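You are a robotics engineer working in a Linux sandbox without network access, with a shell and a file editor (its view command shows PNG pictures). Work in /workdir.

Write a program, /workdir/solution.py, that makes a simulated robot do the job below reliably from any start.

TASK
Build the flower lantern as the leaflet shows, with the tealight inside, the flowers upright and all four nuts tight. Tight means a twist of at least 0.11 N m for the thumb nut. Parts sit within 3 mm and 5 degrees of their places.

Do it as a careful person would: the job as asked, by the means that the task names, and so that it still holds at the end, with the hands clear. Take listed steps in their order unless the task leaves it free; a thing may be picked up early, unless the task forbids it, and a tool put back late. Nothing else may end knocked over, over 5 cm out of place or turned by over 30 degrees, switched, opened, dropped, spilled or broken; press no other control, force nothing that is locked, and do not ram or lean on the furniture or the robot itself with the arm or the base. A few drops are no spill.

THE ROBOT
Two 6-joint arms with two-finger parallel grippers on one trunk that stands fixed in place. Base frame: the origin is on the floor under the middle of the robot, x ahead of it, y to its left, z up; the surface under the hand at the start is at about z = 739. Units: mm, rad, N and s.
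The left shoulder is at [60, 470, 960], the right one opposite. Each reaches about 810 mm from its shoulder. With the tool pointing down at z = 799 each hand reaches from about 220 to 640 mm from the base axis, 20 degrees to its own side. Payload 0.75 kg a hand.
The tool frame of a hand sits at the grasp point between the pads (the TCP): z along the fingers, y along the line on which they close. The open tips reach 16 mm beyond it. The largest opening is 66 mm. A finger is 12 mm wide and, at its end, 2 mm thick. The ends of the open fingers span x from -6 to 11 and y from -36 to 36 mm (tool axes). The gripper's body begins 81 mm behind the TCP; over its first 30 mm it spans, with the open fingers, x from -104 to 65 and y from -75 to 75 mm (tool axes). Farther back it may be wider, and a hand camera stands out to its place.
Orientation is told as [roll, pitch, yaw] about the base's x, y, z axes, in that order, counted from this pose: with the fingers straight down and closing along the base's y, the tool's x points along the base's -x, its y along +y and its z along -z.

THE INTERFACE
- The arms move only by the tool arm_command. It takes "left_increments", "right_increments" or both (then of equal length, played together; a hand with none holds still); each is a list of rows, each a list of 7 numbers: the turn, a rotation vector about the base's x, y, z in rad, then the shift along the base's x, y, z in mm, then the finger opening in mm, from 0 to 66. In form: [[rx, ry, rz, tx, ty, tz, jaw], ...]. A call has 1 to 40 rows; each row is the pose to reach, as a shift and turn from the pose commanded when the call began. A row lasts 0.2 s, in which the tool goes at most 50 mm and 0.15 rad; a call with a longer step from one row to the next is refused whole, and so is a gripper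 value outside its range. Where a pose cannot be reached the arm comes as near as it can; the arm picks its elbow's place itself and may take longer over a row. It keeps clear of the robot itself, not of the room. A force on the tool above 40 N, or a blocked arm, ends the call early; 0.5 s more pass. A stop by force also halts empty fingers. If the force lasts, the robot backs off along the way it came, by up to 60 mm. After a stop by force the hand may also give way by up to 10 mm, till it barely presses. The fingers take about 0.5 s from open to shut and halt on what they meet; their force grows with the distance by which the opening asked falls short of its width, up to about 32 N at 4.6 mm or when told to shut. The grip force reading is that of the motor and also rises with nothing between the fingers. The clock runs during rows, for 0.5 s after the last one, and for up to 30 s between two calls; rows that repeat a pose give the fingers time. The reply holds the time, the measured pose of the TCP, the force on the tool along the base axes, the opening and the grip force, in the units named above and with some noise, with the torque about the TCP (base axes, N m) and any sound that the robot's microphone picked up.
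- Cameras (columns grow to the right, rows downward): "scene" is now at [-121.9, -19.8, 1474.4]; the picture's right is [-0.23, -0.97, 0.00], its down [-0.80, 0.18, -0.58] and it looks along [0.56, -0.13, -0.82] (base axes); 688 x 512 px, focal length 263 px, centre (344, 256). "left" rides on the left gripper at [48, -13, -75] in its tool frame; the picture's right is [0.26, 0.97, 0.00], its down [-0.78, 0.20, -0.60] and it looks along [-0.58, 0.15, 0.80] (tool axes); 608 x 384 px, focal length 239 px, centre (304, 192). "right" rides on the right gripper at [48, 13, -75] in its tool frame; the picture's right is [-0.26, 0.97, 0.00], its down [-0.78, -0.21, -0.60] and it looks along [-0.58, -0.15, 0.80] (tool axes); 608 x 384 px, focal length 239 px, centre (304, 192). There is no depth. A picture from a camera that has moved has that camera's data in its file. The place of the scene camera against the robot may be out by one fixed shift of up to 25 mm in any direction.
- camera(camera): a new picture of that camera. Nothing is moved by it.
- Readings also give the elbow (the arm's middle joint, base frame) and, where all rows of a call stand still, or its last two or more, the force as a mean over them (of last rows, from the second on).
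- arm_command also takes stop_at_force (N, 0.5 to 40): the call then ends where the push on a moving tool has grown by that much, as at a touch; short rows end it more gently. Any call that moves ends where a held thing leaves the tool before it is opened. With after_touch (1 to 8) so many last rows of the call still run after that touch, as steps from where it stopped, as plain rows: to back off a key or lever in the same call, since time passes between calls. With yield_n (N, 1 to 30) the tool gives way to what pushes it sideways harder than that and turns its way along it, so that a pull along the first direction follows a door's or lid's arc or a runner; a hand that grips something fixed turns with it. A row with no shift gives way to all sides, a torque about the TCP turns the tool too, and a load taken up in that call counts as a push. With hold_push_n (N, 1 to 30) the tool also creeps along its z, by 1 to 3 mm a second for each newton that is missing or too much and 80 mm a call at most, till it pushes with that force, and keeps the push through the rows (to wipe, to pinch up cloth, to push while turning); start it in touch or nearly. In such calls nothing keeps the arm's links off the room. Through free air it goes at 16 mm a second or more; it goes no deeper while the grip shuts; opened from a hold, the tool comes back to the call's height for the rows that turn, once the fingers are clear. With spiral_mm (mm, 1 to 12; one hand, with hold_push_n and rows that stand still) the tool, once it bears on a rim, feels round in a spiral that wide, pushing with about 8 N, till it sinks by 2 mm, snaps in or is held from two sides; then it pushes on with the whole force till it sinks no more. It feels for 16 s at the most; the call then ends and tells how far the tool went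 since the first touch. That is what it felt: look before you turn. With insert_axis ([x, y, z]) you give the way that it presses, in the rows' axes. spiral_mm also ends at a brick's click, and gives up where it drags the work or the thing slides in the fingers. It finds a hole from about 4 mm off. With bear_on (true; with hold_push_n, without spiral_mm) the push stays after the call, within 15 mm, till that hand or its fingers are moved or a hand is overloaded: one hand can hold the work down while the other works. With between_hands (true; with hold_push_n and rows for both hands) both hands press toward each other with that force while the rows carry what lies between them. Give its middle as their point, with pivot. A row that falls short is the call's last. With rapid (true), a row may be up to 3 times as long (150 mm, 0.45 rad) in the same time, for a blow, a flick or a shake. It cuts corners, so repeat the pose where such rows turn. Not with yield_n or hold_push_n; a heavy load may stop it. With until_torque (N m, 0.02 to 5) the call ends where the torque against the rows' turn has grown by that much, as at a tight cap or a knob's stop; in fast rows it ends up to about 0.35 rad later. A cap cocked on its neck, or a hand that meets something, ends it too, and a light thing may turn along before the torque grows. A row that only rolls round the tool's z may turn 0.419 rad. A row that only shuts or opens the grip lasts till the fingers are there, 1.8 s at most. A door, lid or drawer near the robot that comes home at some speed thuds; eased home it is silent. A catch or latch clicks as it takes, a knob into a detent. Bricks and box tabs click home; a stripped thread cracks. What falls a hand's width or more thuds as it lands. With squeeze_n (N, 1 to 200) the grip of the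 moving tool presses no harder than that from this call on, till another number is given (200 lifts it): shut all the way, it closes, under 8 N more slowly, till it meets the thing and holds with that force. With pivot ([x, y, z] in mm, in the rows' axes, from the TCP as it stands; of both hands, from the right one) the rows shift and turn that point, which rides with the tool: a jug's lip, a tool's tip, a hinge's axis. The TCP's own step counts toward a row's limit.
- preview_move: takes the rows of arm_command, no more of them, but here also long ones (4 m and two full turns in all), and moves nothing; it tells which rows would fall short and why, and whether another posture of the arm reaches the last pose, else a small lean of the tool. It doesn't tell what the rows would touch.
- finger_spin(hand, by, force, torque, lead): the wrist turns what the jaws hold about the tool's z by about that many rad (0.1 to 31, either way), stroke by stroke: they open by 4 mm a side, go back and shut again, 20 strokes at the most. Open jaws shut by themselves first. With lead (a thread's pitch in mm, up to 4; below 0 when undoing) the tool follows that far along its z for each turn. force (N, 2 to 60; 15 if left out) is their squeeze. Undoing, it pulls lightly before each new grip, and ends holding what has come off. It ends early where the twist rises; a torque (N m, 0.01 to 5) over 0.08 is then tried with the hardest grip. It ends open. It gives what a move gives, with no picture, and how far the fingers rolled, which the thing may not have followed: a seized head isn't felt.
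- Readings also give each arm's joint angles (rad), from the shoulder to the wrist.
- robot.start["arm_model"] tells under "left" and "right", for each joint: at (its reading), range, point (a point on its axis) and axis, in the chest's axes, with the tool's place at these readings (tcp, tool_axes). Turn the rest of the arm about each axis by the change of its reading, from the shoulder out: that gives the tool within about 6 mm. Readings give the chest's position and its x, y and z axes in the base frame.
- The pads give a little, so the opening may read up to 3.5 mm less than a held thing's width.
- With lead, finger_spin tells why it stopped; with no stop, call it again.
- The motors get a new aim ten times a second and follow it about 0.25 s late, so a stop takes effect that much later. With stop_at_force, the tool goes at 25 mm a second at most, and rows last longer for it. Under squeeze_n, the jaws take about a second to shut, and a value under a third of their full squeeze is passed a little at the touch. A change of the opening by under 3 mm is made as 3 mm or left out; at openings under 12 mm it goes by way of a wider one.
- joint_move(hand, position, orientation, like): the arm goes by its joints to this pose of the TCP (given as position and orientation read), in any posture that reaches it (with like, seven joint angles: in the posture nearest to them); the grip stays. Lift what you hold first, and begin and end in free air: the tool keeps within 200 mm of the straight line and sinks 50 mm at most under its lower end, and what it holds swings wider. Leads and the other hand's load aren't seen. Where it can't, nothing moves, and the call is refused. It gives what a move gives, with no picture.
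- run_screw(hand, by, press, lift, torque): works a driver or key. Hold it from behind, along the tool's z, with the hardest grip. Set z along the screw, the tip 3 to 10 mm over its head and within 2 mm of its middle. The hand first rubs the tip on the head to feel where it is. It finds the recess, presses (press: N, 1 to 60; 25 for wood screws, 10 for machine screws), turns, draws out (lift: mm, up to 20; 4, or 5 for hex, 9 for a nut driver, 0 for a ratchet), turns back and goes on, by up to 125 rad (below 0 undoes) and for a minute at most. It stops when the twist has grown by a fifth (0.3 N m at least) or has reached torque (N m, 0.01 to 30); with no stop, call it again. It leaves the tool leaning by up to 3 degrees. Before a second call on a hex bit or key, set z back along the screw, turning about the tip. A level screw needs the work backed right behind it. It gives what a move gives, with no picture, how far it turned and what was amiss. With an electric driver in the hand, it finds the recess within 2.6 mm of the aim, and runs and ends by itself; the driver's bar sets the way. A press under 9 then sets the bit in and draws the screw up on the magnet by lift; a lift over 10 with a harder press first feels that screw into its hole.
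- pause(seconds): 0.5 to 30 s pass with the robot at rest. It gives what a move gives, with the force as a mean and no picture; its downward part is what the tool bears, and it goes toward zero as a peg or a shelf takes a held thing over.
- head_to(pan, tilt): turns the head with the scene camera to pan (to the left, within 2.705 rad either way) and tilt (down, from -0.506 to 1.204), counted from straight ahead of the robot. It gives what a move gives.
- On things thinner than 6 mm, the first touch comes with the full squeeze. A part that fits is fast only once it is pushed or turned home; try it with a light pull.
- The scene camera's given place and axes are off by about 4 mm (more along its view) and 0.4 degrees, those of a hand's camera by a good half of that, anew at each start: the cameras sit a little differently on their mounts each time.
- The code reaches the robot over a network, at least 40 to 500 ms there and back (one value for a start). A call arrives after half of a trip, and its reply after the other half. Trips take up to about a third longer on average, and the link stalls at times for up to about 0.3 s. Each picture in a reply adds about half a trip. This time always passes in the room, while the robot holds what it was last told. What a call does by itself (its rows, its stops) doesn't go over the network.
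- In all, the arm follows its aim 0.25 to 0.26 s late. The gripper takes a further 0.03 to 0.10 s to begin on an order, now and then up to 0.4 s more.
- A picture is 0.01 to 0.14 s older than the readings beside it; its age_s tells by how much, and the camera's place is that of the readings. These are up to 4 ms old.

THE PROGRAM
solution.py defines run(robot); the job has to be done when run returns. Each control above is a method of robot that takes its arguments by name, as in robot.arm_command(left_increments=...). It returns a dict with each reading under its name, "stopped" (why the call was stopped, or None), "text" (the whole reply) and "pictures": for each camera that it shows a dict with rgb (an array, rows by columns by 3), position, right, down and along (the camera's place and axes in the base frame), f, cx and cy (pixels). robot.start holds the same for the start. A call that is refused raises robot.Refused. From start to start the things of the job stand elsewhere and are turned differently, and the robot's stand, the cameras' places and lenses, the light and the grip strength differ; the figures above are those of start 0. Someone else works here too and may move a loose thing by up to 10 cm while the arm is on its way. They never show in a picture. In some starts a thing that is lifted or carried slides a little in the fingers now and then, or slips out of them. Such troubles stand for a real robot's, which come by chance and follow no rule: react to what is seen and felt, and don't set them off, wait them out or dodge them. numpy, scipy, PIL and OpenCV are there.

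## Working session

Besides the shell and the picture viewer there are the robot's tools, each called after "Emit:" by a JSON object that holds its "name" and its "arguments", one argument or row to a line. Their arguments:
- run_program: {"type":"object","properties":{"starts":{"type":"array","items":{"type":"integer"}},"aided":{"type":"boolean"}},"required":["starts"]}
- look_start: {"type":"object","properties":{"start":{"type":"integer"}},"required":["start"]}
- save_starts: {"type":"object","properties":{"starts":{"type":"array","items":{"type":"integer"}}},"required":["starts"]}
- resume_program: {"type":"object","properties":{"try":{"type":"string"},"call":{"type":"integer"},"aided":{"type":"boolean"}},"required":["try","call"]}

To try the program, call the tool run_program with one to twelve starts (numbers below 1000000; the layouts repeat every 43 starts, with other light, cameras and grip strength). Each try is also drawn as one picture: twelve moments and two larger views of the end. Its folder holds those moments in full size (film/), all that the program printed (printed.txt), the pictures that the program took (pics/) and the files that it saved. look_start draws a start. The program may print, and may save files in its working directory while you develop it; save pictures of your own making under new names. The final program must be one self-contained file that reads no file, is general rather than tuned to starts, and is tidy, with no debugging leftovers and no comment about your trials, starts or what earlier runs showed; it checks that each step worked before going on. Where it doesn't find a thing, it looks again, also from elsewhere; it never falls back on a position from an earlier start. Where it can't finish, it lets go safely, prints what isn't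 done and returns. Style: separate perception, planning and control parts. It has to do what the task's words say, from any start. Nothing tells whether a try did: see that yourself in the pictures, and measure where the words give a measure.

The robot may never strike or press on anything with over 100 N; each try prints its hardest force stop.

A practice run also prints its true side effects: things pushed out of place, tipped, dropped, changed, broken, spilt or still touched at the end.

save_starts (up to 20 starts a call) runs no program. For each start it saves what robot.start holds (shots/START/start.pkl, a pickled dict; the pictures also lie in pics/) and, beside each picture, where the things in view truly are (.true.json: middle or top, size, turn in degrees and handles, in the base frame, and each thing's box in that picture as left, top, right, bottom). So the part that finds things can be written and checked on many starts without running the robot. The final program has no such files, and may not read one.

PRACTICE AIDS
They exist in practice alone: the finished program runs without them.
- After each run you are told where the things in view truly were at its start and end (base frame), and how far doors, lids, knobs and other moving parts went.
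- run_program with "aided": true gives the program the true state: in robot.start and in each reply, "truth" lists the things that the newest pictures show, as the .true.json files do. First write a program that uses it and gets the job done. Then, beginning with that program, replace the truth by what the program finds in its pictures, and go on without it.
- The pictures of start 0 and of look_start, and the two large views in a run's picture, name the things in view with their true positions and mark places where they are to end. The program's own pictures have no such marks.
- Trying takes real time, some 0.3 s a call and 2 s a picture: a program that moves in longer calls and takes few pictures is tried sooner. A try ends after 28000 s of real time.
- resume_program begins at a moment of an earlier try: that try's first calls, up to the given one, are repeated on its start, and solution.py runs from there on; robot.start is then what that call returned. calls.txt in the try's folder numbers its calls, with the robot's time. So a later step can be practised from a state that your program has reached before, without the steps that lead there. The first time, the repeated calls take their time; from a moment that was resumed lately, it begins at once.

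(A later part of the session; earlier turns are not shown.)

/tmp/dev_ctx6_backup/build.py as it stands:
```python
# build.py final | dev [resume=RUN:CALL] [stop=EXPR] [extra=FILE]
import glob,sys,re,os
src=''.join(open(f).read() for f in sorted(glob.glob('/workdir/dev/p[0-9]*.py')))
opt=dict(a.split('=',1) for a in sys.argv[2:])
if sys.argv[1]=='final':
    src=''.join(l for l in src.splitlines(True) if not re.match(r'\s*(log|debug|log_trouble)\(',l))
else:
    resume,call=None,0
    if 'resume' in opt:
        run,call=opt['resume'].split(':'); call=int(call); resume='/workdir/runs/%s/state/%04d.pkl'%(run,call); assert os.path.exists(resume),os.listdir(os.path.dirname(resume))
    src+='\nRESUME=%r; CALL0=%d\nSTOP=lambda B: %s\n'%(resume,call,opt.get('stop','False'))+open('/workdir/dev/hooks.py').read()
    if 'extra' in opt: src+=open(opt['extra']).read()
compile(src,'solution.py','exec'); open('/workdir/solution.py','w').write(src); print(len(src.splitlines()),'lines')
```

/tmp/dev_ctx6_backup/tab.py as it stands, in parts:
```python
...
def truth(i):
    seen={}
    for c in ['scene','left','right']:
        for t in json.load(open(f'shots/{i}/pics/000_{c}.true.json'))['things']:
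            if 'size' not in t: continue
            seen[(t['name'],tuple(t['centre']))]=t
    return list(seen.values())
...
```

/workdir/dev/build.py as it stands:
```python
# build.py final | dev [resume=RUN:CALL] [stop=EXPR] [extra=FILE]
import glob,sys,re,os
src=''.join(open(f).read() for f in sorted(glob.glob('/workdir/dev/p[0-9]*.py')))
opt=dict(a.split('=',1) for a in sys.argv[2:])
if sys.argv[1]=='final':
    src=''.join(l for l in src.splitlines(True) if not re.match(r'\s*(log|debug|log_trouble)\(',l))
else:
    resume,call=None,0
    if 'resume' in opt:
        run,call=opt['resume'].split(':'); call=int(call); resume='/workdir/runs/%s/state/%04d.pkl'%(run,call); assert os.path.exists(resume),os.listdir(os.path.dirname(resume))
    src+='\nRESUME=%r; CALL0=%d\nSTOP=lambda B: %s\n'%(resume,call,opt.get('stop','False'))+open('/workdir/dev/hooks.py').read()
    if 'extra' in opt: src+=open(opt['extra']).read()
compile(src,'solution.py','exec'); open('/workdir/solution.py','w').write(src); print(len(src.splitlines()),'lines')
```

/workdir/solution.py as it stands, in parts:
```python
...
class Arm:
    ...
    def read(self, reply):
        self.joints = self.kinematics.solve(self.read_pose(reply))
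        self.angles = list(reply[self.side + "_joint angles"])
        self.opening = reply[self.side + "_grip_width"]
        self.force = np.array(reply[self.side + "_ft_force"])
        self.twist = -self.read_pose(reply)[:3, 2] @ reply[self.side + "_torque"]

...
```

```bash
cd /workdir; export OMP_NUM_THREADS=1; python3 dev/plansim.py -m 28; ls /tmp/map28.png shots/28/pics; python3 -c "
import sys; sys.path.insert(0,'dev')
from tab import truth
for t in truth(28): print(t['name'],t['centre'],t['yaw'],t['tilt'])"
```

```text
28 (475,30) (525,30) r:nut(0,0) r:DRAG(406,10,-39) l:DRAG(444,67,-38) l:DRAG(462,86,-6) l:DRAG(402,8,-5) l:DRAG(400,67,31) !!!! no place for the lantern lets the hands build in the tealight
      (625.58 -105.00 751.94 yaw 0.00 tilt 29.00) takes 0 alone 6 rough [('r', -90), ('r', 90)] UNDONE 22s
/tmp/map28.png

shots/28/pics:
000_left.json
000_left.png
000_left.true.json
000_right.json
000_right.png
000_right.true.json
000_scene.json
000_scene.png
000_scene.true.json
lantern base [525.0, 30.0, 810.0] -90.0 0
battery tealight [634.0, -105.0, 767.0] 33.0 29
lantern roof [359.0, 224.0, 771.0] 171.0 0
grooved post [575.0, 305.0, 796.0] -90.0 0
flower pane [545.0, -90.0, 793.0] 0.0 2
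grooved post [575.0, 233.0, 796.0] -90.0 0
flower pane [545.0, -146.0, 793.0] 0.0 2
grooved post [500.0, 305.0, 796.0] -90.0 0
flower pane [545.0, -202.0, 793.0] 0.0 2
grooved post [500.0, 233.0, 796.0] -90.0 0
flower pane [545.0, -258.0, 793.0] 0.0 2
thumb nut [362.0, -16.0, 756.0] 162.0 0
thumb nut [611.0, 66.0, 757.0] -131.0 0
thumb nut [477.0, -284.0, 756.0] -77.0 0
thumb nut [362.0, -269.0, 756.0] -84.0 0
```

Emit:
{"name": "look_start", "arguments": {
  "start": 28
}}

```text
t: 0.0
left_position: [311.6, 169.0, 1096.2]
left_orientation: [0.009, 0.007, -0.002]
left_ft_force: [0.1, -0.6, -0.4]
left_torque: [0.02, -0.03, 0.0]
left_grip_width: 65.9
left_grasp_force: 0.0
left_joint angles: [0.874, 0.131, 0.0, 1.286, 0.0, 1.737, 0.873]
left_elbow: [123.0, 395.1, 1249.7]
right_position: [362.1, -673.0, 1035.9]
right_orientation: [0.021, 0.03, 0.0]
right_ft_force: [-0.7, 0.0, -0.4]
right_torque: [0.03, 0.03, -0.03]
right_grip_width: 65.9
right_grasp_force: 0.0
right_joint angles: [-0.59, 0.042, 0.0, 1.6, 0.0, 1.536, -0.592]
right_elbow: [120.0, -510.0, 1256.9]
chest position: [-0.0, 0.0, 959.9]
chest axes: [[1.0, -0.0004, 0.0], [0.0004, 1.0, 0.0], [0.0, 0.0, 1.0]]
head pan, tilt: [0.178, 0.77]
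pictures: runs/037_start28/pics/000_scene.png, runs/037_start28/pics/000_right.png, runs/037_start28/pics/000_left.png
```

View /workdir/runs/037_start28/pics/000_scene.png

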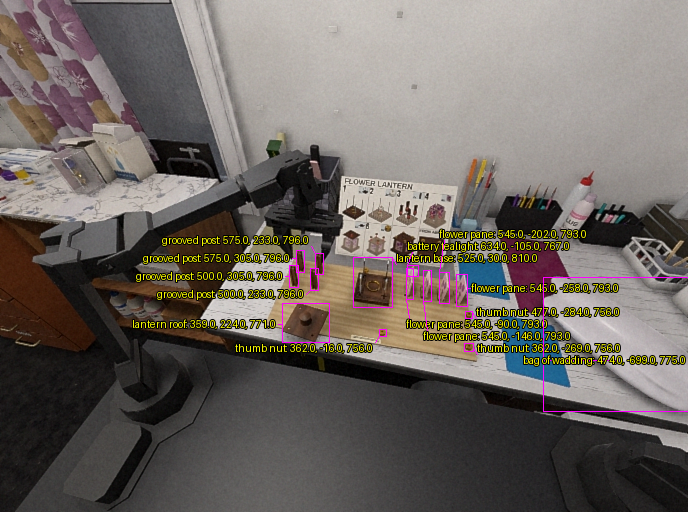

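View /tmp/map28.png

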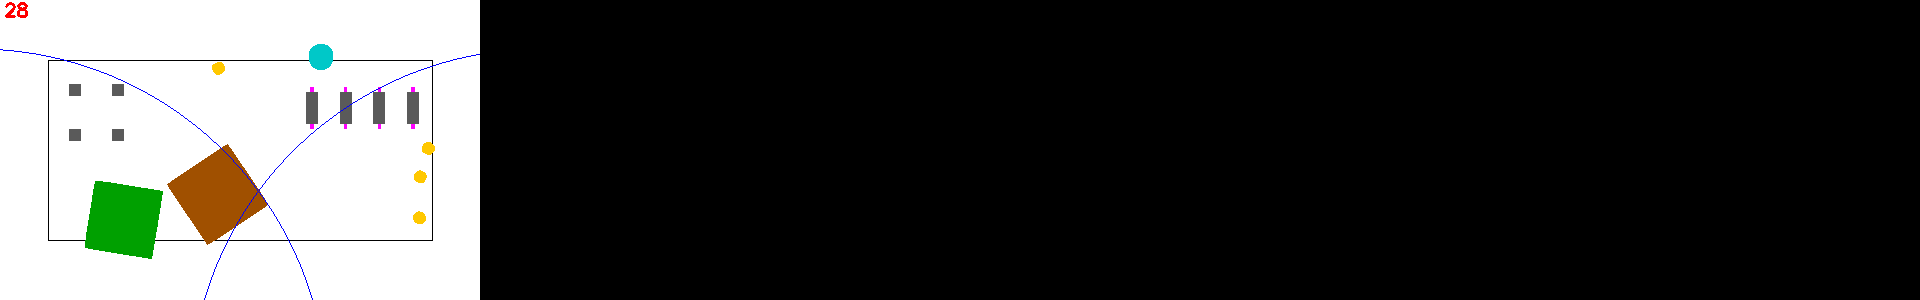

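```bash
cd /workdir; export OMP_NUM_THREADS=1 OPENBLAS_NUM_THREADS=1; timeout 500 python3 dev/smoke.py 37 2>&1 | tail -8; python3 dev/build.py dev "stop=SPY.t>1750"; python3 -c "import ast;ast.parse(open('solution.py').read())"
```

```text
37 [] calls 528 sim 964 47s
2602 lines
```

Emit:
{"name": "run_program", "arguments": {
  "starts": [37,129,87,94,96,141,57,188,60,195,115,121],
  "aided": true
}}

```text
start 37: the program ran to its end; ended at 1454 s after 1053 calls; force stops 0; side effects: none; picture: runs/038_start37/film.png
truly, at the start (base frame, mm): lantern base middle [502.0, 82.0, 810.0], turned 67.0 degrees; battery tealight middle [379.0, 205.0, 768.0], turned 137.0 degrees; lantern roof middle [377.0, 360.0, 771.0], turned -99.0 degrees; grooved post middle [575.0, 355.0, 796.0], turned -90.0 degrees; flower pane middle [545.0, -40.0, 793.0], turned 0.0 degrees; grooved post middle [575.0, 283.0, 796.0], turned -90.0 degrees; flower pane middle [545.0, -96.0, 793.0], turned 0.0 degrees; grooved post middle [500.0, 355.0, 796.0], turned -90.0 degrees; flower pane middle [545.0, -152.0, 793.0], turned 0.0 degrees; grooved post middle [500.0, 283.0, 796.0], turned -90.0 degrees; flower pane middle [545.0, -208.0, 793.0], turned 0.0 degrees; thumb nut middle [317.0, -40.0, 750.0], turned 107.0 degrees; thumb nut middle [363.0, 14.0, 756.0], turned 154.0 degrees; thumb nut middle [464.0, -193.0, 756.0], turned -5.0 degrees; thumb nut middle [462.0, -129.0, 756.0], turned 153.0 degrees; bag of wadding middle [474.0, -649.0, 775.0]
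truly, at the end (base frame, mm): lantern base middle [389.0, -123.0, 809.0], turned 49.0 degrees; lantern roof middle [389.0, -124.0, 877.0], turned -41.0 degrees; grooved post middle [393.0, -180.0, 810.0], turned -132.0 degrees; flower pane middle [359.0, -97.0, 812.0], turned 49.0 degrees; grooved post middle [333.0, -127.0, 809.0], turned -131.0 degrees; flower pane middle [364.0, -153.0, 812.0], turned -41.0 degrees; grooved post middle [386.0, -67.0, 810.0], turned -131.0 degrees; thumb nut middle [385.0, -67.0, 868.0], turned 24.0 degrees; thumb nut middle [332.0, -127.0, 867.0], turned -48.0 degrees; thumb nut middle [393.0, -180.0, 868.0], turned 171.0 degrees; thumb nut middle [445.0, -119.0, 868.0], turned -14.0 degrees; large blue mat middle [405.0, -410.0, 740.0], turned 174.0 degrees; bag of wadding middle [474.0, -649.0, 775.0]; grey parts tray middle [160.0, -570.0, 645.0], turned 180.0 degrees; foam sheet pack middle [155.0, -680.0, 688.0], turned 180.0 degrees
Trouble: the nut is not where it was.
Trouble: the nut is not where it was.
The lantern is built.
calls 1053 sim 1454 real 3534 cpu 123

start 129: the program ran to its end; ended at 1281 s after 952 calls; force stops 0; side effects: none; picture: runs/038_start129/film.png
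truly, at the start (base frame, mm): lantern base middle [366.0, -72.0, 810.0], turned -86.0 degrees; battery tealight middle [210.0, -55.0, 763.0], turned 157.0 degrees; lantern roof middle [274.0, 129.0, 771.0], turned -47.0 degrees; grooved post middle [475.0, 155.0, 796.0], turned -90.0 degrees; flower pane middle [445.0, -240.0, 793.0], turned 0.0 degrees; grooved post middle [475.0, 83.0, 796.0], turned -90.0 degrees; flower pane middle [445.0, -296.0, 793.0], turned 0.0 degrees; grooved post middle [400.0, 155.0, 796.0], turned -90.0 degrees; flower pane middle [445.0, -352.0, 793.0], turned 0.0 degrees; grooved post middle [400.0, 83.0, 796.0], turned -90.0 degrees; flower pane middle [445.0, -408.0, 793.0], turned 0.0 degrees; thumb nut middle [362.0, -312.0, 756.0], turned -13.0 degrees; thumb nut middle [512.0, -44.0, 757.0], turned 56.0 degrees; thumb nut middle [337.0, -397.0, 756.0], turned 170.0 degrees; thumb nut middle [272.0, -432.0, 756.0], turned -141.0 degrees; lantern making board middle [375.0, -120.0, 752.0], turned -90.0 degrees
truly, at the end (base frame, mm): lantern base middle [299.0, -12.0, 809.0], turned -151.0 degrees; lantern roof middle [298.0, -12.0, 877.0], turned -152.0 degrees; grooved post middle [284.0, -66.0, 810.0], turned 119.0 degrees; grooved post middle [315.0, 43.0, 810.0], turned 119.0 degrees; flower pane middle [264.0, -32.0, 812.0], turned -61.0 degrees; grooved post middle [245.0, 4.0, 810.0], turned -151.0 degrees; thumb nut middle [315.0, 43.0, 868.0], turned -175.0 degrees; thumb nut middle [284.0, -66.0, 868.0], turned 7.0 degrees; thumb nut middle [245.0, 4.0, 868.0], turned -1.0 degrees; thumb nut middle [353.0, -27.0, 868.0], turned -6.0 degrees; large blue mat middle [305.0, -610.0, 740.0], turned 174.0 degrees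; large blue mat middle [580.0, -513.0, 740.0], turned 177.0 degrees; lantern making board middle [375.0, -119.0, 752.0], turned -90.0 degrees
Trouble: the lantern is not where it was.
The lantern is built.
calls 952 sim 1281 real 3497 cpu 97

start 87: the program ran to its end; ended at 1386 s after 989 calls; force stops 0; side effects: none; picture: runs/038_start87/film.png
truly, at the start (base frame, mm): lantern base middle [424.0, 1.0, 809.0], turned -133.0 degrees; battery tealight middle [635.0, 153.0, 766.0], turned -50.0 degrees; lantern roof middle [401.0, 273.0, 771.0], turned 151.0 degrees; grooved post middle [575.0, 255.0, 796.0], turned -90.0 degrees; flower pane middle [545.0, -140.0, 793.0], turned 0.0 degrees; grooved post middle [575.0, 183.0, 796.0], turned -90.0 degrees; flower pane middle [545.0, -196.0, 793.0], turned 0.0 degrees; grooved post middle [500.0, 255.0, 796.0], turned -90.0 degrees; flower pane middle [545.0, -252.0, 793.0], turned 0.0 degrees; grooved post middle [500.0, 183.0, 796.0], turned -90.0 degrees; flower pane middle [545.0, -308.0, 793.0], turned 0.0 degrees; thumb nut middle [353.0, 161.0, 756.0], turned -117.0 degrees; thumb nut middle [541.0, 123.0, 756.0], turned -85.0 degrees; thumb nut middle [440.0, -226.0, 756.0], turned 60.0 degrees; thumb nut middle [467.0, -296.0, 756.0], turned -21.0 degrees; lantern making board middle [475.0, -20.0, 752.0], turned -90.0 degrees
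truly, at the end (base frame, mm): lantern base middle [393.0, 170.0, 809.0], turned -152.0 degrees; lantern roof middle [361.0, 229.0, 805.0], turned -152.0 degrees; grooved post middle [357.0, 152.0, 848.0], turned -152.0 degrees; flower pane middle [391.0, 174.0, 848.0], turned 28.0 degrees; grooved post middle [428.0, 190.0, 848.0], turned -152.0 degrees; grooved post middle [358.0, 150.0, 768.0], turned -152.0 degrees; flower pane middle [356.0, 153.0, 807.0], turned -47.0 degrees; thumb nut middle [339.0, 26.0, 756.0], turned 34.0 degrees; thumb nut middle [541.0, 123.0, 756.0], turned -85.0 degrees; thumb nut middle [400.0, 241.0, 847.0], turned -154.0 degrees; thumb nut middle [402.0, 239.0, 767.0], turned 24.0 degrees; large blue mat middle [405.0, -510.0, 740.0], turned 174.0 degrees; bag of wadding middle [474.0, -749.0, 775.0]; grey parts tray middle [160.0, -670.0, 645.0], turned 180.0 degrees
Trouble: the nut isn't seen between the fingers.
Trouble: the lantern is not where it was.
Trouble: the lantern's base was not found.
Trouble: the lantern's base was not found.
Trouble: the lantern's base was not found.
Not done: 2 x nut not built in.
calls 989 sim 1386 real 3373 cpu 144

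start 94: the program ran to its end; ended at 1336 s after 961 calls; force stops 0; side effects: none; picture: runs/038_start94/film.png
truly, at the start (base frame, mm): lantern base middle [525.0, 80.0, 810.0], turned -90.0 degrees; battery tealight middle [615.0, 177.0, 769.0], turned 19.0 degrees; lantern roof middle [381.0, 320.0, 771.0], turned -128.0 degrees; grooved post middle [575.0, 355.0, 796.0], turned -90.0 degrees; flower pane middle [545.0, -40.0, 793.0], turned 0.0 degrees; grooved post middle [575.0, 283.0, 796.0], turned -90.0 degrees; flower pane middle [545.0, -96.0, 793.0], turned 0.0 degrees; grooved post middle [500.0, 355.0, 796.0], turned -90.0 degrees; flower pane middle [545.0, -152.0, 793.0], turned 0.0 degrees; grooved post middle [500.0, 283.0, 796.0], turned -90.0 degrees; flower pane middle [545.0, -208.0, 793.0], turned 0.0 degrees; thumb nut middle [397.0, 64.0, 756.0], turned 38.0 degrees; thumb nut middle [456.0, -142.0, 756.0], turned -175.0 degrees; thumb nut middle [380.0, -230.0, 756.0], turned -163.0 degrees; lantern making board middle [475.0, 80.0, 752.0], turned -90.0 degrees; grey silicone mat middle [579.0, 97.0, 741.0], turned 180.0 degrees
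truly, at the end (base frame, mm): lantern base middle [410.0, -164.0, 809.0], turned -120.0 degrees; lantern roof middle [410.0, -164.0, 877.0], turned 149.0 degrees; grooved post middle [424.0, -218.0, 810.0], turned -120.0 degrees; flower pane middle [376.0, -144.0, 812.0], turned 60.0 degrees; grooved post middle [355.0, -178.0, 810.0], turned -122.0 degrees; flower pane middle [390.0, -198.0, 812.0], turned -30.0 degrees; grooved post middle [396.0, -109.0, 810.0], turned -120.0 degrees; flower pane middle [430.0, -129.0, 812.0], turned -31.0 degrees; thumb nut middle [464.0, -149.0, 868.0], turned 30.0 degrees; thumb nut middle [355.0, -178.0, 868.0], turned 112.0 degrees; thumb nut middle [424.0, -218.0, 868.0], turned -66.0 degrees; thumb nut middle [395.0, -109.0, 868.0], turned 24.0 degrees; large blue mat middle [405.0, -410.0, 740.0], turned 174.0 degrees; bag of wadding middle [474.0, -649.0, 775.0]; grey parts tray middle [160.0, -570.0, 645.0], turned 180.0 degrees; foam sheet pack middle [155.0, -680.0, 688.0], turned 180.0 degrees
The lantern is built.
calls 961 sim 1336 real 3423 cpu 107

start 96: the program ran to its end; ended at 1819 s after 1307 calls; force stops 0; side effects: none; picture: runs/038_start96/film.png
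truly, at the start (base frame, mm): lantern base middle [510.0, 63.0, 810.0], turned 89.0 degrees; battery tealight middle [342.0, 77.0, 768.0], turned 84.0 degrees; lantern roof middle [382.0, 294.0, 771.0], turned 12.0 degrees; grooved post middle [575.0, 355.0, 796.0], turned -90.0 degrees; flower pane middle [545.0, -40.0, 793.0], turned 0.0 degrees; grooved post middle [575.0, 283.0, 796.0], turned -90.0 degrees; flower pane middle [545.0, -96.0, 793.0], turned 0.0 degrees; grooved post middle [500.0, 355.0, 796.0], turned -90.0 degrees; flower pane middle [545.0, -152.0, 793.0], turned 0.0 degrees; grooved post middle [500.0, 283.0, 796.0], turned -90.0 degrees; flower pane middle [545.0, -208.0, 793.0], turned 0.0 degrees; thumb nut middle [316.0, 147.0, 750.0], turned 103.0 degrees; thumb nut middle [367.0, 17.0, 756.0], turned -121.0 degrees; thumb nut middle [346.0, -189.0, 756.0], turned 113.0 degrees; bag of wadding middle [474.0, -649.0, 775.0]; large blue mat middle [405.0, -410.0, 740.0], turned 174.0 degrees
truly, at the end (base frame, mm): lantern base middle [445.0, 141.0, 810.0], turned 80.0 degrees; lantern roof middle [446.0, 141.0, 877.0], turned -10.0 degrees; grooved post middle [478.0, 95.0, 810.0], turned -100.0 degrees; flower pane middle [406.0, 149.0, 812.0], turned 80.0 degrees; flower pane middle [439.0, 102.0, 812.0], turned -10.0 degrees; grooved post middle [399.0, 109.0, 810.0], turned 170.0 degrees; grooved post middle [413.0, 187.0, 810.0], turned -100.0 degrees; thumb nut middle [399.0, 109.0, 868.0], turned -157.0 degrees; thumb nut middle [478.0, 95.0, 868.0], turned 122.0 degrees; thumb nut middle [408.0, 180.0, 872.0], turned -173.0 degrees; thumb nut middle [492.0, 173.0, 868.0], turned 158.0 degrees; large blue mat middle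 [405.0, -410.0, 740.0], turned 174.0 degrees; bag of wadding middle [474.0, -649.0, 775.0]; grey parts tray middle [160.0, -570.0, 645.0], turned 180.0 degrees; foam sheet pack middle [155.0, -680.0, 688.0], turned 180.0 degrees
Trouble: the roof doesn't go in.
Trouble: the lantern is not where it was.
Trouble: the nut isn't seen on its rod.
Trouble: the nut isn't seen on its rod.
stopped
calls 1307 sim 1819 real 4650 cpu 204

start 141: the program ran to its end; ended at 1507 s after 1032 calls; force stops 0; side effects: none; picture: runs/038_start141/film.png
truly, at the start (base frame, mm): lantern base middle [451.0, 27.0, 810.0], turned -168.0 degrees; battery tealight middle [464.0, -83.0, 769.0], turned 122.0 degrees; lantern roof middle [356.0, 266.0, 771.0], turned -158.0 degrees; grooved post middle [575.0, 305.0, 796.0], turned -90.0 degrees; flower pane middle [545.0, -90.0, 793.0], turned 0.0 degrees; grooved post middle [575.0, 233.0, 796.0], turned -90.0 degrees; flower pane middle [545.0, -146.0, 793.0], turned 0.0 degrees; grooved post middle [500.0, 305.0, 796.0], turned -90.0 degrees; flower pane middle [545.0, -202.0, 793.0], turned 0.0 degrees; grooved post middle [500.0, 233.0, 796.0], turned -90.0 degrees; flower pane middle [545.0, -258.0, 793.0], turned 0.0 degrees; thumb nut middle [313.0, -301.0, 748.0], turned -63.0 degrees; thumb nut middle [548.0, -36.0, 756.0], turned 161.0 degrees; thumb nut middle [461.0, -177.0, 756.0], turned 104.0 degrees; thumb nut middle [390.0, -169.0, 756.0], turned 24.0 degrees; lantern making board middle [475.0, 30.0, 752.0], turned -90.0 degrees
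truly, at the end (base frame, mm): lantern base middle [388.0, -93.0, 809.0], turned -176.0 degrees; lantern roof middle [388.0, -93.0, 877.0], turned -86.0 degrees; grooved post middle [431.0, -131.0, 810.0], turned -177.0 degrees; flower pane middle [391.0, -133.0, 812.0], turned 3.0 degrees; grooved post middle [351.0, -136.0, 810.0], turned -176.0 degrees; flower pane middle [348.0, -96.0, 812.0], turned 94.0 degrees; grooved post middle [346.0, -56.0, 810.0], turned -177.0 degrees; thumb nut middle [351.0, -136.0, 868.0], turned -8.0 degrees; thumb nut middle [431.0, -131.0, 868.0], turned 80.0 degrees; thumb nut middle [426.0, -51.0, 868.0], turned -54.0 degrees; thumb nut middle [346.0, -56.0, 867.0], turned -139.0 degrees; large blue mat middle [405.0, -460.0, 740.0], turned 174.0 degrees; bag of wadding middle [474.0, -699.0, 775.0]; grey parts tray middle [160.0, -620.0, 645.0], turned 180.0 degrees; foam sheet pack middle [155.0, -730.0, 688.0], turned 180.0 degrees
Trouble: the tealight is not where it was.
The lantern is built.
calls 1032 sim 1506 real 3604 cpu 132

start 57: the program ran to its end; ended at 1193 s after 829 calls; force stops 0; side effects: none; picture: runs/038_start57/film.png
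truly, at the start (base frame, mm): lantern base middle [369.0, 18.0, 809.0], turned 33.0 degrees; battery tealight middle [460.0, 180.0, 769.0], turned -175.0 degrees; lantern roof middle [341.0, 337.0, 771.0], turned 95.0 degrees; grooved post middle [525.0, 305.0, 796.0], turned -90.0 degrees; flower pane middle [495.0, -90.0, 793.0], turned 0.0 degrees; grooved post middle [525.0, 233.0, 796.0], turned -90.0 degrees; flower pane middle [495.0, -146.0, 793.0], turned 0.0 degrees; grooved post middle [450.0, 305.0, 796.0], turned -90.0 degrees; flower pane middle [495.0, -202.0, 793.0], turned 0.0 degrees; grooved post middle [450.0, 233.0, 796.0], turned -90.0 degrees; flower pane middle [495.0, -258.0, 793.0], turned 0.0 degrees; thumb nut middle [565.0, 28.0, 757.0], turned -111.0 degrees; thumb nut middle [338.0, -299.0, 750.0], turned -114.0 degrees; thumb nut middle [404.0, -236.0, 756.0], turned -102.0 degrees; thumb nut middle [303.0, -221.0, 756.0], turned 69.0 degrees; lantern making board middle [425.0, 30.0, 752.0], turned -90.0 degrees
truly, at the end (base frame, mm): lantern base middle [361.0, -30.0, 809.0], turned 12.0 degrees; lantern roof middle [362.0, -29.0, 877.0], turned 12.0 degrees; grooved post middle [409.0, -60.0, 810.0], turned -167.0 degrees; grooved post middle [331.0, -77.0, 810.0], turned -168.0 degrees; flower pane middle [323.0, -38.0, 812.0], turned 103.0 degrees; grooved post middle [392.0, 18.0, 810.0], turned -168.0 degrees; grooved post middle [314.0, 1.0, 810.0], turned -169.0 degrees; flower pane middle [401.0, -21.0, 812.0], turned 102.0 degrees; thumb nut middle [392.0, 18.0, 868.0], turned -174.0 degrees; thumb nut middle [330.0, -77.0, 868.0], turned 150.0 degrees; thumb nut middle [313.0, 1.0, 868.0], turned 0.0 degrees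; thumb nut middle [409.0, -61.0, 868.0], turned -148.0 degrees; large blue mat middle [355.0, -460.0, 740.0], turned 174.0 degrees; bag of wadding middle [424.0, -699.0, 775.0]; grey parts tray middle [110.0, -620.0, 645.0], turned 180.0 degrees
The lantern is built.
calls 829 sim 1193 real 3272 cpu 83

start 188: the program ran to its end; ended at 1410 s after 843 calls; force stops 0; side effects: none; picture: runs/038_start188/film.png
truly, at the start (base frame, mm): lantern base middle [357.0, -24.0, 809.0], turned -75.0 degrees; battery tealight middle [322.0, 282.0, 768.0], turned 83.0 degrees; lantern roof middle [350.0, 180.0, 771.0], turned -90.0 degrees; grooved post middle [525.0, 305.0, 796.0], turned -90.0 degrees; flower pane middle [495.0, -90.0, 793.0], turned 0.0 degrees; grooved post middle [525.0, 233.0, 796.0], turned -90.0 degrees; flower pane middle [495.0, -146.0, 793.0], turned 0.0 degrees; grooved post middle [450.0, 305.0, 796.0], turned -90.0 degrees; flower pane middle [495.0, -202.0, 793.0], turned 0.0 degrees; grooved post middle [450.0, 233.0, 796.0], turned -90.0 degrees; flower pane middle [495.0, -258.0, 793.0], turned 0.0 degrees; thumb nut middle [331.0, 80.0, 756.0], turned 38.0 degrees; thumb nut middle [280.0, 76.0, 756.0], turned 56.0 degrees; thumb nut middle [303.0, -284.0, 756.0], turned 61.0 degrees; thumb nut middle [344.0, -204.0, 756.0], turned 38.0 degrees; lantern making board middle [425.0, 30.0, 752.0], turned -90.0 degrees
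truly, at the end (base frame, mm): lantern base middle [355.0, -14.0, 809.0], turned -82.0 degrees; lantern roof middle [354.0, -15.0, 877.0], turned -83.0 degrees; flower pane middle [316.0, -19.0, 812.0], turned 97.0 degrees; grooved post middle [310.0, 20.0, 810.0], turned -172.0 degrees; grooved post middle [320.0, -59.0, 810.0], turned -172.0 degrees; thumb nut middle [310.0, 20.0, 868.0], turned -74.0 degrees; thumb nut middle [389.0, 31.0, 868.0], turned 176.0 degrees; thumb nut middle [400.0, -48.0, 868.0], turned -98.0 degrees; thumb nut middle [320.0, -59.0, 868.0], turned -74.0 degrees; large blue mat middle [355.0, -460.0, 740.0], turned 174.0 degrees; bag of wadding middle [424.0, -699.0, 775.0]; grey parts tray middle [110.0, -620.0, 645.0], turned 180.0 degrees
Trouble: the tealight is not where it was.
The lantern is built.
calls 843 sim 1409 real 3626 cpu 97

start 60: the program ran to its end; ended at 1406 s after 1109 calls; force stops 0; side effects: none; picture: runs/038_start60/film.png
truly, at the start (base frame, mm): lantern base middle [494.0, -40.0, 810.0], turned -70.0 degrees; battery tealight middle [516.0, 126.0, 769.0], turned 5.0 degrees; lantern roof middle [412.0, 267.0, 771.0], turned 171.0 degrees; grooved post middle [575.0, 255.0, 796.0], turned -90.0 degrees; flower pane middle [545.0, -140.0, 793.0], turned 0.0 degrees; grooved post middle [575.0, 183.0, 796.0], turned -90.0 degrees; flower pane middle [545.0, -196.0, 793.0], turned 0.0 degrees; grooved post middle [500.0, 255.0, 796.0], turned -90.0 degrees; flower pane middle [545.0, -252.0, 793.0], turned 0.0 degrees; grooved post middle [500.0, 183.0, 796.0], turned -90.0 degrees; flower pane middle [545.0, -308.0, 793.0], turned 0.0 degrees; thumb nut middle [364.0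, -129.0, 756.0], turned -15.0 degrees; thumb nut middle [316.0, -311.0, 750.0], turned 97.0 degrees; thumb nut middle [356.0, -323.0, 756.0], turned -2.0 degrees; thumb nut middle [471.0, -288.0, 756.0], turned -91.0 degrees; lantern making board middle [475.0, -20.0, 752.0], turned -90.0 degrees
truly, at the end (base frame, mm): lantern base middle [391.0, -85.0, 809.0], turned -87.0 degrees; lantern roof middle [390.0, -85.0, 877.0], turned -177.0 degrees; grooved post middle [432.0, -124.0, 810.0], turned -177.0 degrees; flower pane middle [393.0, -125.0, 812.0], turned 2.0 degrees; grooved post middle [349.0, -48.0, 810.0], turned -176.0 degrees; grooved post middle [353.0, -127.0, 810.0], turned -176.0 degrees; flower pane middle [351.0, -87.0, 812.0], turned 92.0 degrees; thumb nut middle [432.0, -123.0, 868.0], turned 174.0 degrees; thumb nut middle [353.0, -127.0, 868.0], turned -61.0 degrees; thumb nut middle [428.0, -43.0, 868.0], turned 169.0 degrees; thumb nut middle [349.0, -47.0, 868.0], turned 90.0 degrees; large blue mat middle [405.0, -510.0, 740.0], turned 174.0 degrees; bag of wadding middle [474.0, -749.0, 775.0]; grey parts tray middle [160.0, -670.0, 645.0], turned 180.0 degrees
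Trouble: the lantern is not where it was.
Trouble: the pane doesn't go home.
The lantern is built.
calls 1109 sim 1406 real 3590 cpu 124

start 195: the program ran to its end; ended at 938 s after 680 calls; force stops 0; side effects: none; picture: runs/038_start195/film.png
truly, at the start (base frame, mm): lantern base middle [425.0, -20.0, 810.0], turned -90.0 degrees; battery tealight middle [540.0, -110.0, 765.0], turned -177.0 degrees; lantern roof middle [305.0, 281.0, 771.0], turned 19.0 degrees; grooved post middle [475.0, 255.0, 796.0], turned -90.0 degrees; flower pane middle [445.0, -140.0, 793.0], turned 0.0 degrees; grooved post middle [475.0, 183.0, 796.0], turned -90.0 degrees; flower pane middle [445.0, -196.0, 793.0], turned 0.0 degrees; grooved post middle [400.0, 255.0, 796.0], turned -90.0 degrees; flower pane middle [445.0, -252.0, 793.0], turned 0.0 degrees; grooved post middle [400.0, 183.0, 796.0], turned -90.0 degrees; flower pane middle [445.0, -308.0, 793.0], turned 0.0 degrees; thumb nut middle [380.0, -118.0, 756.0], turned 48.0 degrees; thumb nut middle [538.0, -252.0, 751.0], turned -89.0 degrees; thumb nut middle [538.0, -297.0, 751.0], turned -84.0 degrees; lantern making board middle [375.0, -20.0, 752.0], turned -90.0 degrees; grey silicone mat middle [478.0, -3.0, 741.0], turned 180.0 degrees
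truly, at the end (base frame, mm): lantern base middle [335.0, -5.0, 810.0], turned -71.0 degrees; lantern roof middle [336.0, -5.0, 877.0], turned 19.0 degrees; grooved post middle [311.0, -56.0, 810.0], turned -161.0 degrees; flower pane middle [298.0, -18.0, 812.0], turned 109.0 degrees; grooved post middle [284.0, 20.0, 810.0], turned -158.0 degrees; thumb nut middle [386.0, -29.0, 868.0], turned -40.0 degrees; thumb nut middle [236.0, -320.0, 759.0], turned 91.0 degrees; thumb nut middle [538.0, -297.0, 751.0], turned -84.0 degrees; large blue mat middle [305.0, -510.0, 740.0], turned 174.0 degrees; bag of wadding middle [374.0, -749.0, 775.0]; large blue mat middle [580.0, -413.0, 740.0], turned 177.0 degrees
Trouble: no place was found for the nut.
Trouble: no place was found for the nut.
Trouble: no place was found for the nut.
Trouble: no place was found for the nut.
Trouble: no place was found for the nut.
Not done: 3 x nut not built in.
calls 680 sim 938 real 2220 cpu 124

start 115: the program ran to its end; ended at 1393 s after 988 calls; force stops 0; side effects: none; picture: runs/038_start115/film.png
truly, at the start (base frame, mm): lantern base middle [525.0, 80.0, 810.0], turned -90.0 degrees; battery tealight middle [311.0, -27.0, 764.0], turned 84.0 degrees; lantern roof middle [349.0, 136.0, 771.0], turned 112.0 degrees; grooved post middle [575.0, 355.0, 796.0], turned -90.0 degrees; flower pane middle [545.0, -40.0, 793.0], turned 0.0 degrees; grooved post middle [575.0, 283.0, 796.0], turned -90.0 degrees; flower pane middle [545.0, -96.0, 793.0], turned 0.0 degrees; grooved post middle [500.0, 355.0, 796.0], turned -90.0 degrees; flower pane middle [545.0, -152.0, 793.0], turned 0.0 degrees; grooved post middle [500.0, 283.0, 796.0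], turned -90.0 degrees; flower pane middle [545.0, -208.0, 793.0], turned 0.0 degrees; thumb nut middle [385.0, 17.0, 756.0], turned -63.0 degrees; thumb nut middle [375.0, -81.0, 756.0], turned -100.0 degrees; thumb nut middle [465.0, -119.0, 756.0], turned 164.0 degrees; thumb nut middle [409.0, -154.0, 756.0], turned 149.0 degrees; bag of wadding middle [474.0, -649.0, 775.0]
truly, at the end (base frame, mm): lantern base middle [386.0, -113.0, 809.0], turned -66.0 degrees; lantern roof middle [386.0, -113.0, 877.0], turned 114.0 degrees; flower pane middle [403.0, -150.0, 812.0], turned 23.0 degrees; grooved post middle [365.0, -166.0, 810.0], turned -156.0 degrees; flower pane middle [370.0, -77.0, 812.0], turned 23.0 degrees; grooved post middle [407.0, -61.0, 810.0], turned -156.0 degrees; flower pane middle [350.0, -129.0, 812.0], turned 113.0 degrees; grooved post middle [333.0, -92.0, 809.0], turned -158.0 degrees; thumb nut middle [365.0, -166.0, 868.0], turned -103.0 degrees; thumb nut middle [406.0, -60.0, 868.0], turned 84.0 degrees; thumb nut middle [438.0, -134.0, 868.0], turned -33.0 degrees; thumb nut middle [333.0, -92.0, 867.0], turned 36.0 degrees; large blue mat middle [405.0, -410.0, 740.0], turned 174.0 degrees; bag of wadding middle [474.0, -649.0, 775.0]; grey parts tray middle [160.0, -570.0, 645.0], turned 180.0 degrees; foam sheet pack middle [155.0, -680.0, 688.0], turned 180.0 degrees
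The lantern is built.
calls 988 sim 1393 real 3680 cpu 107

start 121: the program ran to its end; ended at 745 s after 418 calls; force stops 0; side effects: none; picture: runs/038_start121/film.png
truly, at the start (base frame, mm): lantern base middle [478.0, 129.0, 810.0], turned -106.0 degrees; battery tealight middle [585.0, -48.0, 766.0], turned 75.0 degrees; lantern roof middle [304.0, 78.0, 771.0], turned -172.0 degrees; grooved post middle [525.0, 305.0, 796.0], turned -90.0 degrees; flower pane middle [495.0, -90.0, 793.0], turned 0.0 degrees; grooved post middle [525.0, 233.0, 796.0], turned -90.0 degrees; flower pane middle [495.0, -146.0, 793.0], turned 0.0 degrees; grooved post middle [450.0, 305.0, 796.0], turned -90.0 degrees; flower pane middle [495.0, -202.0, 793.0], turned 0.0 degrees; grooved post middle [450.0, 233.0, 796.0], turned -90.0 degrees; flower pane middle [495.0, -258.0, 793.0], turned 0.0 degrees; thumb nut middle [455.0, -60.0, 756.0], turned -18.0 degrees; thumb nut middle [399.0, -124.0, 756.0], turned -111.0 degrees; thumb nut middle [379.0, -203.0, 756.0], turned 149.0 degrees; thumb nut middle [325.0, -217.0, 756.0], turned 9.0 degrees; lantern making board middle [425.0, 30.0, 752.0], turned -90.0 degrees
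truly, at the end (base frame, mm): lantern base middle [337.0, -50.0, 809.0], turned -45.0 degrees; battery tealight middle [585.0, -48.0, 766.0], turned 75.0 degrees; lantern roof middle [320.0, 316.0, 771.0], turned 180.0 degrees; grooved post middle [525.0, 305.0, 796.0], turned -90.0 degrees; flower pane middle [495.0, -90.0, 793.0], turned 0.0 degrees; grooved post middle [525.0, 233.0, 796.0], turned -90.0 degrees; flower pane middle [495.0, -146.0, 793.0], turned 0.0 degrees; grooved post middle [450.0, 305.0, 796.0], turned -90.0 degrees; flower pane middle [495.0, -202.0, 793.0], turned 0.0 degrees; grooved post middle [450.0, 233.0, 796.0], turned -90.0 degrees; flower pane middle [495.0, -258.0, 793.0], turned 0.0 degrees; thumb nut middle [349.0, -270.0, 756.0], turned 66.0 degrees; thumb nut middle [290.0, -270.0, 756.0], turned -66.0 degrees; thumb nut middle [379.0, -203.0, 756.0], turned 149.0 degrees; thumb nut middle [325.0, -217.0, 756.0], turned 9.0 degrees; large blue mat middle [355.0, -460.0, 740.0], turned 174.0 degrees
Trouble: no place for the lantern lets the hands build in the tealight.
Trouble: no place for the lantern lets the hands build in the tealight.
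Trouble: no place for the lantern lets the hands build in the tealight.
Trouble: no place for the lantern lets the hands build in the tealight.
Not done: 1 x tealight not built in, 4 x post not built in, 4 x pane not built in, 1 x roof not built in, 4 x nut not built in.
calls 418 sim 745 real 1487 cpu 127
```

```bash
cd /workdir; mkdir -p keep038; cp dev/p*.py dev/hooks.py keep038/; grep -n "TROUBLE" runs/038_start87/log.txt | cut -c1-200; tail -12 runs/038_start87/watch.txt
```

```text
441: 505  694 TROUBLE <run_path>.Trouble: the nut isn't seen between the fingers ['work', 'step', 'step', 'build', 'screw_on', 'feel_held']
635: 806 1103 TROUBLE <run_path>.Trouble: the lantern is not where it was ['work', 'step', 'step', 'move_lantern', 'drag', 'locate_lantern']
645: 865 1185 TROUBLE <run_path>.Trouble: the lantern's base was not found ['work', 'look_round', 'look_round', 'take_stock', 'find_lantern']
655: 923 1276 TROUBLE <run_path>.Trouble: the lantern's base was not found ['work', 'look_round', 'look_round', 'take_stock', 'find_lantern']
665: 981 1366 TROUBLE <run_path>.Trouble: the lantern's base was not found ['work', 'look_round', 'look_round', 'take_stock', 'find_lantern']
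988 1385 post@-135 38.0 92
988 1385 pane@135 35.0 92
988 1385 post@45 38.0 92
988 1385 pane@135 -45.0 92
988 1385 post@-135 -42.0 92
988 1385 post@45 -41.0 92
989 1386 post@-135 38.0 92
989 1386 pane@135 35.0 92
989 1386 post@45 38.0 92
989 1386 pane@135 -45.0 92
989 1386 post@-135 -42.0 92
989 1386 post@45 -41.0 92
```

```bash
cd /workdir; sed -n 420,462p runs/038_start87/log.txt | cut -c1-150; echo ...; sed -n 598,636p runs/038_start87/log.txt | cut -c1-150; awk '$1>780 && $1<830' runs/038_start87/watch.txt | head -20; grep -n "DRAG\|sites" runs/038_start87/log.txt | cut -c1-150
```

```text
 482  660    gripped [-0.5 -0.1  0.5 -0.2  7.4  0.3] 0.97 180
 484  662    held [-0.1  0.1  0.1 -0.3  1.6  0. ] 0.99 177
 484  662         true [466.0, -297.0, 778.0] -21.0 0 mine-true [3.3 3.7 0.4]
 484  662    reversal -0.75
 486  668    held [-2.  -0.  -1.8 -0.8  1.5  0. ] 1.00 168
 486  668         true [406.0, -40.0, 922.0] 131.0 1 mine-true [4.7 3.7 2.9]
 486  668    lantern (411.3 -89.8 751.9 yaw -46.3 tilt 0.4) [-0.7  1.1  1.1 -2.3  9.2  1.5] 0.85 1049
 486  668         true [407.0, -93.0, 809.0] -137.0 0 mine-true [4.7 3.4 2.4]
 490  677    lantern (411.6 -90.0 751.7 yaw -45.9 tilt 0.4) [ 0.3 -0.2 -0.2  1.   0.3  6.3] 0.85 1161
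 490  677         true [407.0, -93.0, 809.0] -137.0 0 mine-true [5.  3.2 2.2]
 490  677    tip [0.3 0.3 0.5] 0.54 65 [ 0.52 -0.73] [0.07 0.27]
 492  679    held [-0.4 -0.   0.8 -0.5  1.6  0.1] 0.95 171
 492  679         true [410.0, -37.0, 885.0] 131.0 1 mine-true [3.8 3.2 1.6]
 497  684    above [ 1.8  0.8  2.9 12.2 -0.7  0.5] [ -7.7 -10.   -2.3] [-3.56 -0.06 16.78]
 499  685    held [ 0.1 -0.1  0.4 -0.6  1.4  0.1] 0.84 174
 499  685         true [409.0, -36.0, 885.0] 131.0 1 mine-true [3.  3.1 0.8]
 500  687    above [-0.1 -0.3  0.1  1.  -0.6  0.7] [10.  11.5  0.8] [-3.46 -0.12 17.17]
 501  689    on rod -2.8 [0.8 0.1 7.7]
 502  692       STOP stopped in row 9 (right hand): the held thing left the tool; the commanded pose is now the measured one
 505  694    held [0.  0.1 0.  0.  0.  0. ] 0.00 0
 505  694         true [420.0, -23.0, 873.0] -42.0 9 mine-true [-5.  -4.   2.8]
 505  694 TROUBLE <run_path>.Trouble: the nut isn't seen between the fingers ['work', 'step', 'step', 'build', 'screw_on', 'feel_held']
 565  777    lantern (411.4 -79.1 750.6 yaw -53.5 tilt 0.6) [  -0.5   10.7   -1.1    1.   -15.6 -131.1] 0.79 6830
 565  777    nut 0.00 (443.0 -223.1 758.4 yaw -0.0 tilt 0.7) 0.91 907
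 565  777    nut 0.00 (542.6 125.5 756.3 yaw -0.0 tilt 3.0) 0.94 906
 565  777    nut 0.00 (419.3 -22.9 873.0 yaw 17.0 tilt 2.5) 0.64 1063
 565  777    nut 0.00 (353.8 162.2 756.6 yaw 0.0 tilt 1.6) 0.78 934
 565  777    at seat nut 1 [  0.5  -0.1   5.8 -14.8  -3.7  -0.1] 0.65 1062
 567  787    lantern (410.6 -78.5 750.4 yaw -53.9 tilt 0.3) [-0.8  0.6 -0.2 -2.2 11.5 -8.4] 0.78 1773
 567  787         true [408.0, -81.0, 809.0] -144.0 0 mine-true [2.7 2.8 0.9]
 574  796    nut gap 5.46 [-0.1 -0.1 -0.4] 0.78 [ 0.51 -3.26 12.06]
 574  796         true [417.0, -25.0, 872.0] -66.0 0 mine-true [2.6 2.9 0.3]
 575  797    settled [ -0.7   3.2   5.9  14.6 -18.2   0. ] [  0.   -0.1   0.3   8.9 -10.8  -7.1]
 576  798    width 18.2
 577  801    turned None 0.008119168740114485 [1.  1.1 1.9] False
 582  807    nut gap 4.69 [-1.1  1.4 -0.2] 0.76 [ 0.06 -0.89 15.82]
 582  807         true [416.0, -24.0, 872.0] -11.0 0 mine-true [ 2.5  3.2 -0.4]
 583  808    settled [ -0.3   0.8   2.2  10.7 -10.1   0. ] [ -0.1   0.8  -0.7  11.6 -11.6  -7.3]
 584  809    width 17.8
 585  812    turned None 0.02395284948602952 [5.1 5.2 0.3] False
 590  818    nut gap 4.37 [0.3 1.2 0.3] 0.80 [ 1.12 -1.45 21.14]
 590  818         true [416.0, -23.0, 871.0] 49.0 0 mine-true [2.8 3.4 0.3]
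 594  821    settled [  0.4   1.7  -3.2   8.8 -15.5   0. ] [ 0.1 -0.5  2.4  4.6 -2.3  1.7]
...
 772 1050    gripped [-0.1 -0.1  0.3  1.8  3.9 -0.5] 0.92 180
 774 1051    held [-0.3  0.3  0.8 -1.4  2.5 -0.2] 0.87 183
 774 1051         true [353.0, 162.0, 779.0] -117.0 0 mine-true [ 1.2  2.5 -0.4]
 774 1051    reversal -0.52
 776 1058    held [ 0.4 -0.3 -0.8  0.3  0.9  0.1] 0.73 180
 776 1058         true [338.0, 26.0, 785.0] 33.0 1 mine-true [1.7 1.5 0.6]
 778 1061    put -0.6 [0.3 1.6 6.8]
 782 1066    locate nut (340.7 27.4 750.5 yaw 75.4 tilt 0.0) [-0.7  0.1 -0.  -0.   0.4 -0. ] 0.79 306
 782 1066         true [339.0, 26.0, 756.0] 34.0 0 mine-true [1.7 1.4 0.2]
 782 1066 sites 13.3 [(393, 177)]
 782 1066 DRAG (412.6 -83.3 752.2 yaw -60.7 tilt 0.4) [-20. 260.   0.] 14 of 14 left [  0.   0. 128.] 30
 784 1072    lantern (412.7 -84.7 750.7 yaw -60.5 tilt 0.2) [ 0.1 -1.4 -1.5  4.2 -3.6  2.3] 0.64 1346
 784 1072         true [410.0, -87.0, 809.0] -151.0 0 mine-true [2.5 2.4 1.2]
 787 1076    at grip [-0.7  0.6  0.6 -0.6  4.2 -0.2]
 788 1077    width 30.7
 789 1079    drag [ 2.6  3.9 -2.2  6.9  2.6 11.8] [  6.5 -12.2  -1.8] 30.7 rise 0.7 sink 1.8
 790 1080    drag [ 5.9  5.9 -3.1 11.  -8.7  5.9] [  4.1 -11.3  -0.8] 30.7 rise 1.2 sink 2.7
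 791 1082    drag [ 4.5  4.7 -3.9  8.7 -3.2  6.3] [ 2.8 -4.7 -5.8] 30.7 rise 1.3 sink 3.5
 792 1084    drag [ 6.1  8.8 -4.3 19.8 -4.   4.8] [-0.9 -7.5  7.2] 30.7 rise 0.7 sink 3.9
 793 1086    drag [ 4.5  5.4 -4.2 15.3  5.3 12.3] [  5.4 -11.   -1.7] 30.7 rise 0.4 sink 3.8
 794 1087    drag [ 3.2  7.2 -4.1 11.9  3.6 10.1] [  5.3 -10.   -0.4] 30.7 rise 0.3 sink 3.7
 795 1088    drag [ 2.6  7.5 -4.6 13.1  6.3 11.8] [ 5.9 -9.3 -2.4] 30.7 rise 0.8 sink 4.2
 796 1090    drag [ -4.2   4.2 -12.6  24.2  19.2  -2.5] [ 7.5 -7.2  2.2] 30.4 rise 8.4 sink 8.0
 797 1092    drag [  2.   12.5 -17.9  33.4  23.9   6.2] [ 2.4 -8.5  5.9] 30.4 rise 9.9 sink 8.0
 798 1094    drag [ -3.4   6.7 -18.2  31.6  31.8   3.1] [ 3.6 -5.9  6.9] 30.4 rise 10.2 sink 8.0
 799 1095    drag [  2.7  11.3 -16.9  28.4  26.   19.1] [-0.6 -6.2  8. ] 30.4 rise 8.9 sink 8.0
 800 1097    drag [-1.4  3.2 -7.5 12.5 17.5 10.5] [ 3.  -3.7  2.4] 30.4 rise -0.5 sink 7.1
 801 1099    drag [-1.9  0.3  2.2  1.1  4.3  1.4] [ 5.5 -5.4 -5.8] 30.4 rise -9.3 sink 1.0
 802 1100    dragged -8.9
 806 1103    lantern (397.4 181.6 750.1 yaw -61.6 tilt 0.0) [  2.9   6.5  -0.5  -0.2  -0.4 -18.1] 0.21 1184
 806 1103    lantern (399.2 179.8 749.5 yaw -63.5 tilt 0.2) [  4.7   4.8  -1.2   3.6   0.7 -52.3] 0.19 1232
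 806 1103    lantern (391.7 176.8 749.8 yaw -57.0 tilt 0.1) [-2.8  1.8 -0.8 -0.9 -1.3 62.3] 0.16 1165
 806 1103    lantern (392.0 176.0 749.1 yaw -70.3 tilt 0.1) [  -2.5    0.9   -1.6    0.4    1.9 -170.3] 0.14 1283
 806 1103    lantern (392.0 175.7 749.7 yaw -47.9 tilt 0.1) [ -2.5   0.6  -0.9  -1.1   0.2 220.4] 0.15 1091
 806 1103    lantern (391.7 176.4 749.5 yaw -78.6 tilt 0.0) [  -2.8    1.3   -1.2    0.    -0.2 -315.8] 0.14 1318
 806 1103    lantern (396.0 182.3 749.8 yaw -41.6 tilt 0.0) [  1.5   7.2  -0.9   0.1   0.7 329.6] 0.16 1026
 806 1103         true [393.0, 170.0, 809.0] -152.0 92 mine-true [ 4.4 11.6  0.6]
 806 1103 TROUBLE <run_path>.Trouble: the lantern is not where it was ['work', 'step', 'step', 'move_lantern', 'drag', 'locate_lantern']
 865 1185    lantern (394.4 169.7 752.6 yaw -61.6 tilt 0.1) [ -0.   -5.3   1.9  -2.    1.4 -18.2] 0.22 8008
789 1079 pane@-45 1.0 1
790 1080 base 2.0 1
790 1080 ight 4.0 1
790 1080 post@-90 2.0 1
790 1080 pane@-135 1.0 1
793 1086 post@-90 0.0 0
796 1090 base 10.0 11
796 1090 ight 12.0 11
796 1090 roof 8.0 11
796 1090 post@-90 17.0 11
796 1090 pane@-45 17.0 11
796 1090 post@0 17.0 11
796 1090 pane@135 1.0 11
796 1090 post@180 2.0 11
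796 1090 pane@-135 9.0 11
796 1090 post@90 2.0 11
796 1090 pane@45 9.0 11
797 1092 base 14.0 16
797 1092 ight 16.0 16
797 1092 roof 10.0 16
32:  62   84 sites 24.3 [(426, 3), (426, 3), (406, -117), (406, -117), (406, -117)]
46:  80  135 sites 24.5 [(426, 3), (426, 3), (406, -117), (406, -117), (406, -117)]
60:  97  159 sites 21.0 [(426, 3), (426, 3), (406, -117), (406, -117), (406, -117)]
83: 119  192 sites 19.9 [(426, 4), (406, -116), (406, -116), (406, -116)]
155: 194  290 sites 12.4 [(432, 7), (412, -93), (412, -93), (412, -93)]
197: 240  347 sites 12.0 [(431, 6), (411, -94), (411, -94), (411, -94)]
227: 271  386 sites 11.8 [(429, 6), (409, -94), (409, -94), (409, -94)]
263: 309  432 sites 11.9 [(411, -94), (411, -94), (411, -94)]
264: 309  432 DRAG (431.3 6.1 749.7 yaw -47.2 tilt 0.1) [ -20. -100.    0.] 6 of 6 right [ 40. -40.  85.] 10
277: 326  459 sites 8.8 [(410, -90), (410, -90), (410, -90)]
304: 353  492 sites 8.1 [(411, -89), (411, -89), (411, -89)]
331: 378  526 sites 8.0 [(411, -90), (411, -90), (411, -90)]
364: 412  570 sites 7.8 [(410, -90), (410, -90), (410, -90)]
391: 441  604 sites 7.7 [(410, -89), (410, -89)]
414: 469  643 sites 7.4 [(412, -91)]
508: 658  894 sites 18.8 [(411, -92)]
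509: 658  894 DRAG (411.1 -72.1 749.7 yaw -58.8 tilt 0.4) [  0. -20.   0.] 2 of 2 right [  0.   0. 128.] 5
518: 670  909 sites 6.8 [(407, -86)]
592: 764 1032 sites 6.8 [(413, -83)]
607: 782 1066 sites 13.3 [(393, 177)]
608: 782 1066 DRAG (412.6 -83.3 752.2 yaw -60.7 tilt 0.4) [-20. 260.   0.] 14 of 14 left [  0.   0. 128.] 30
```

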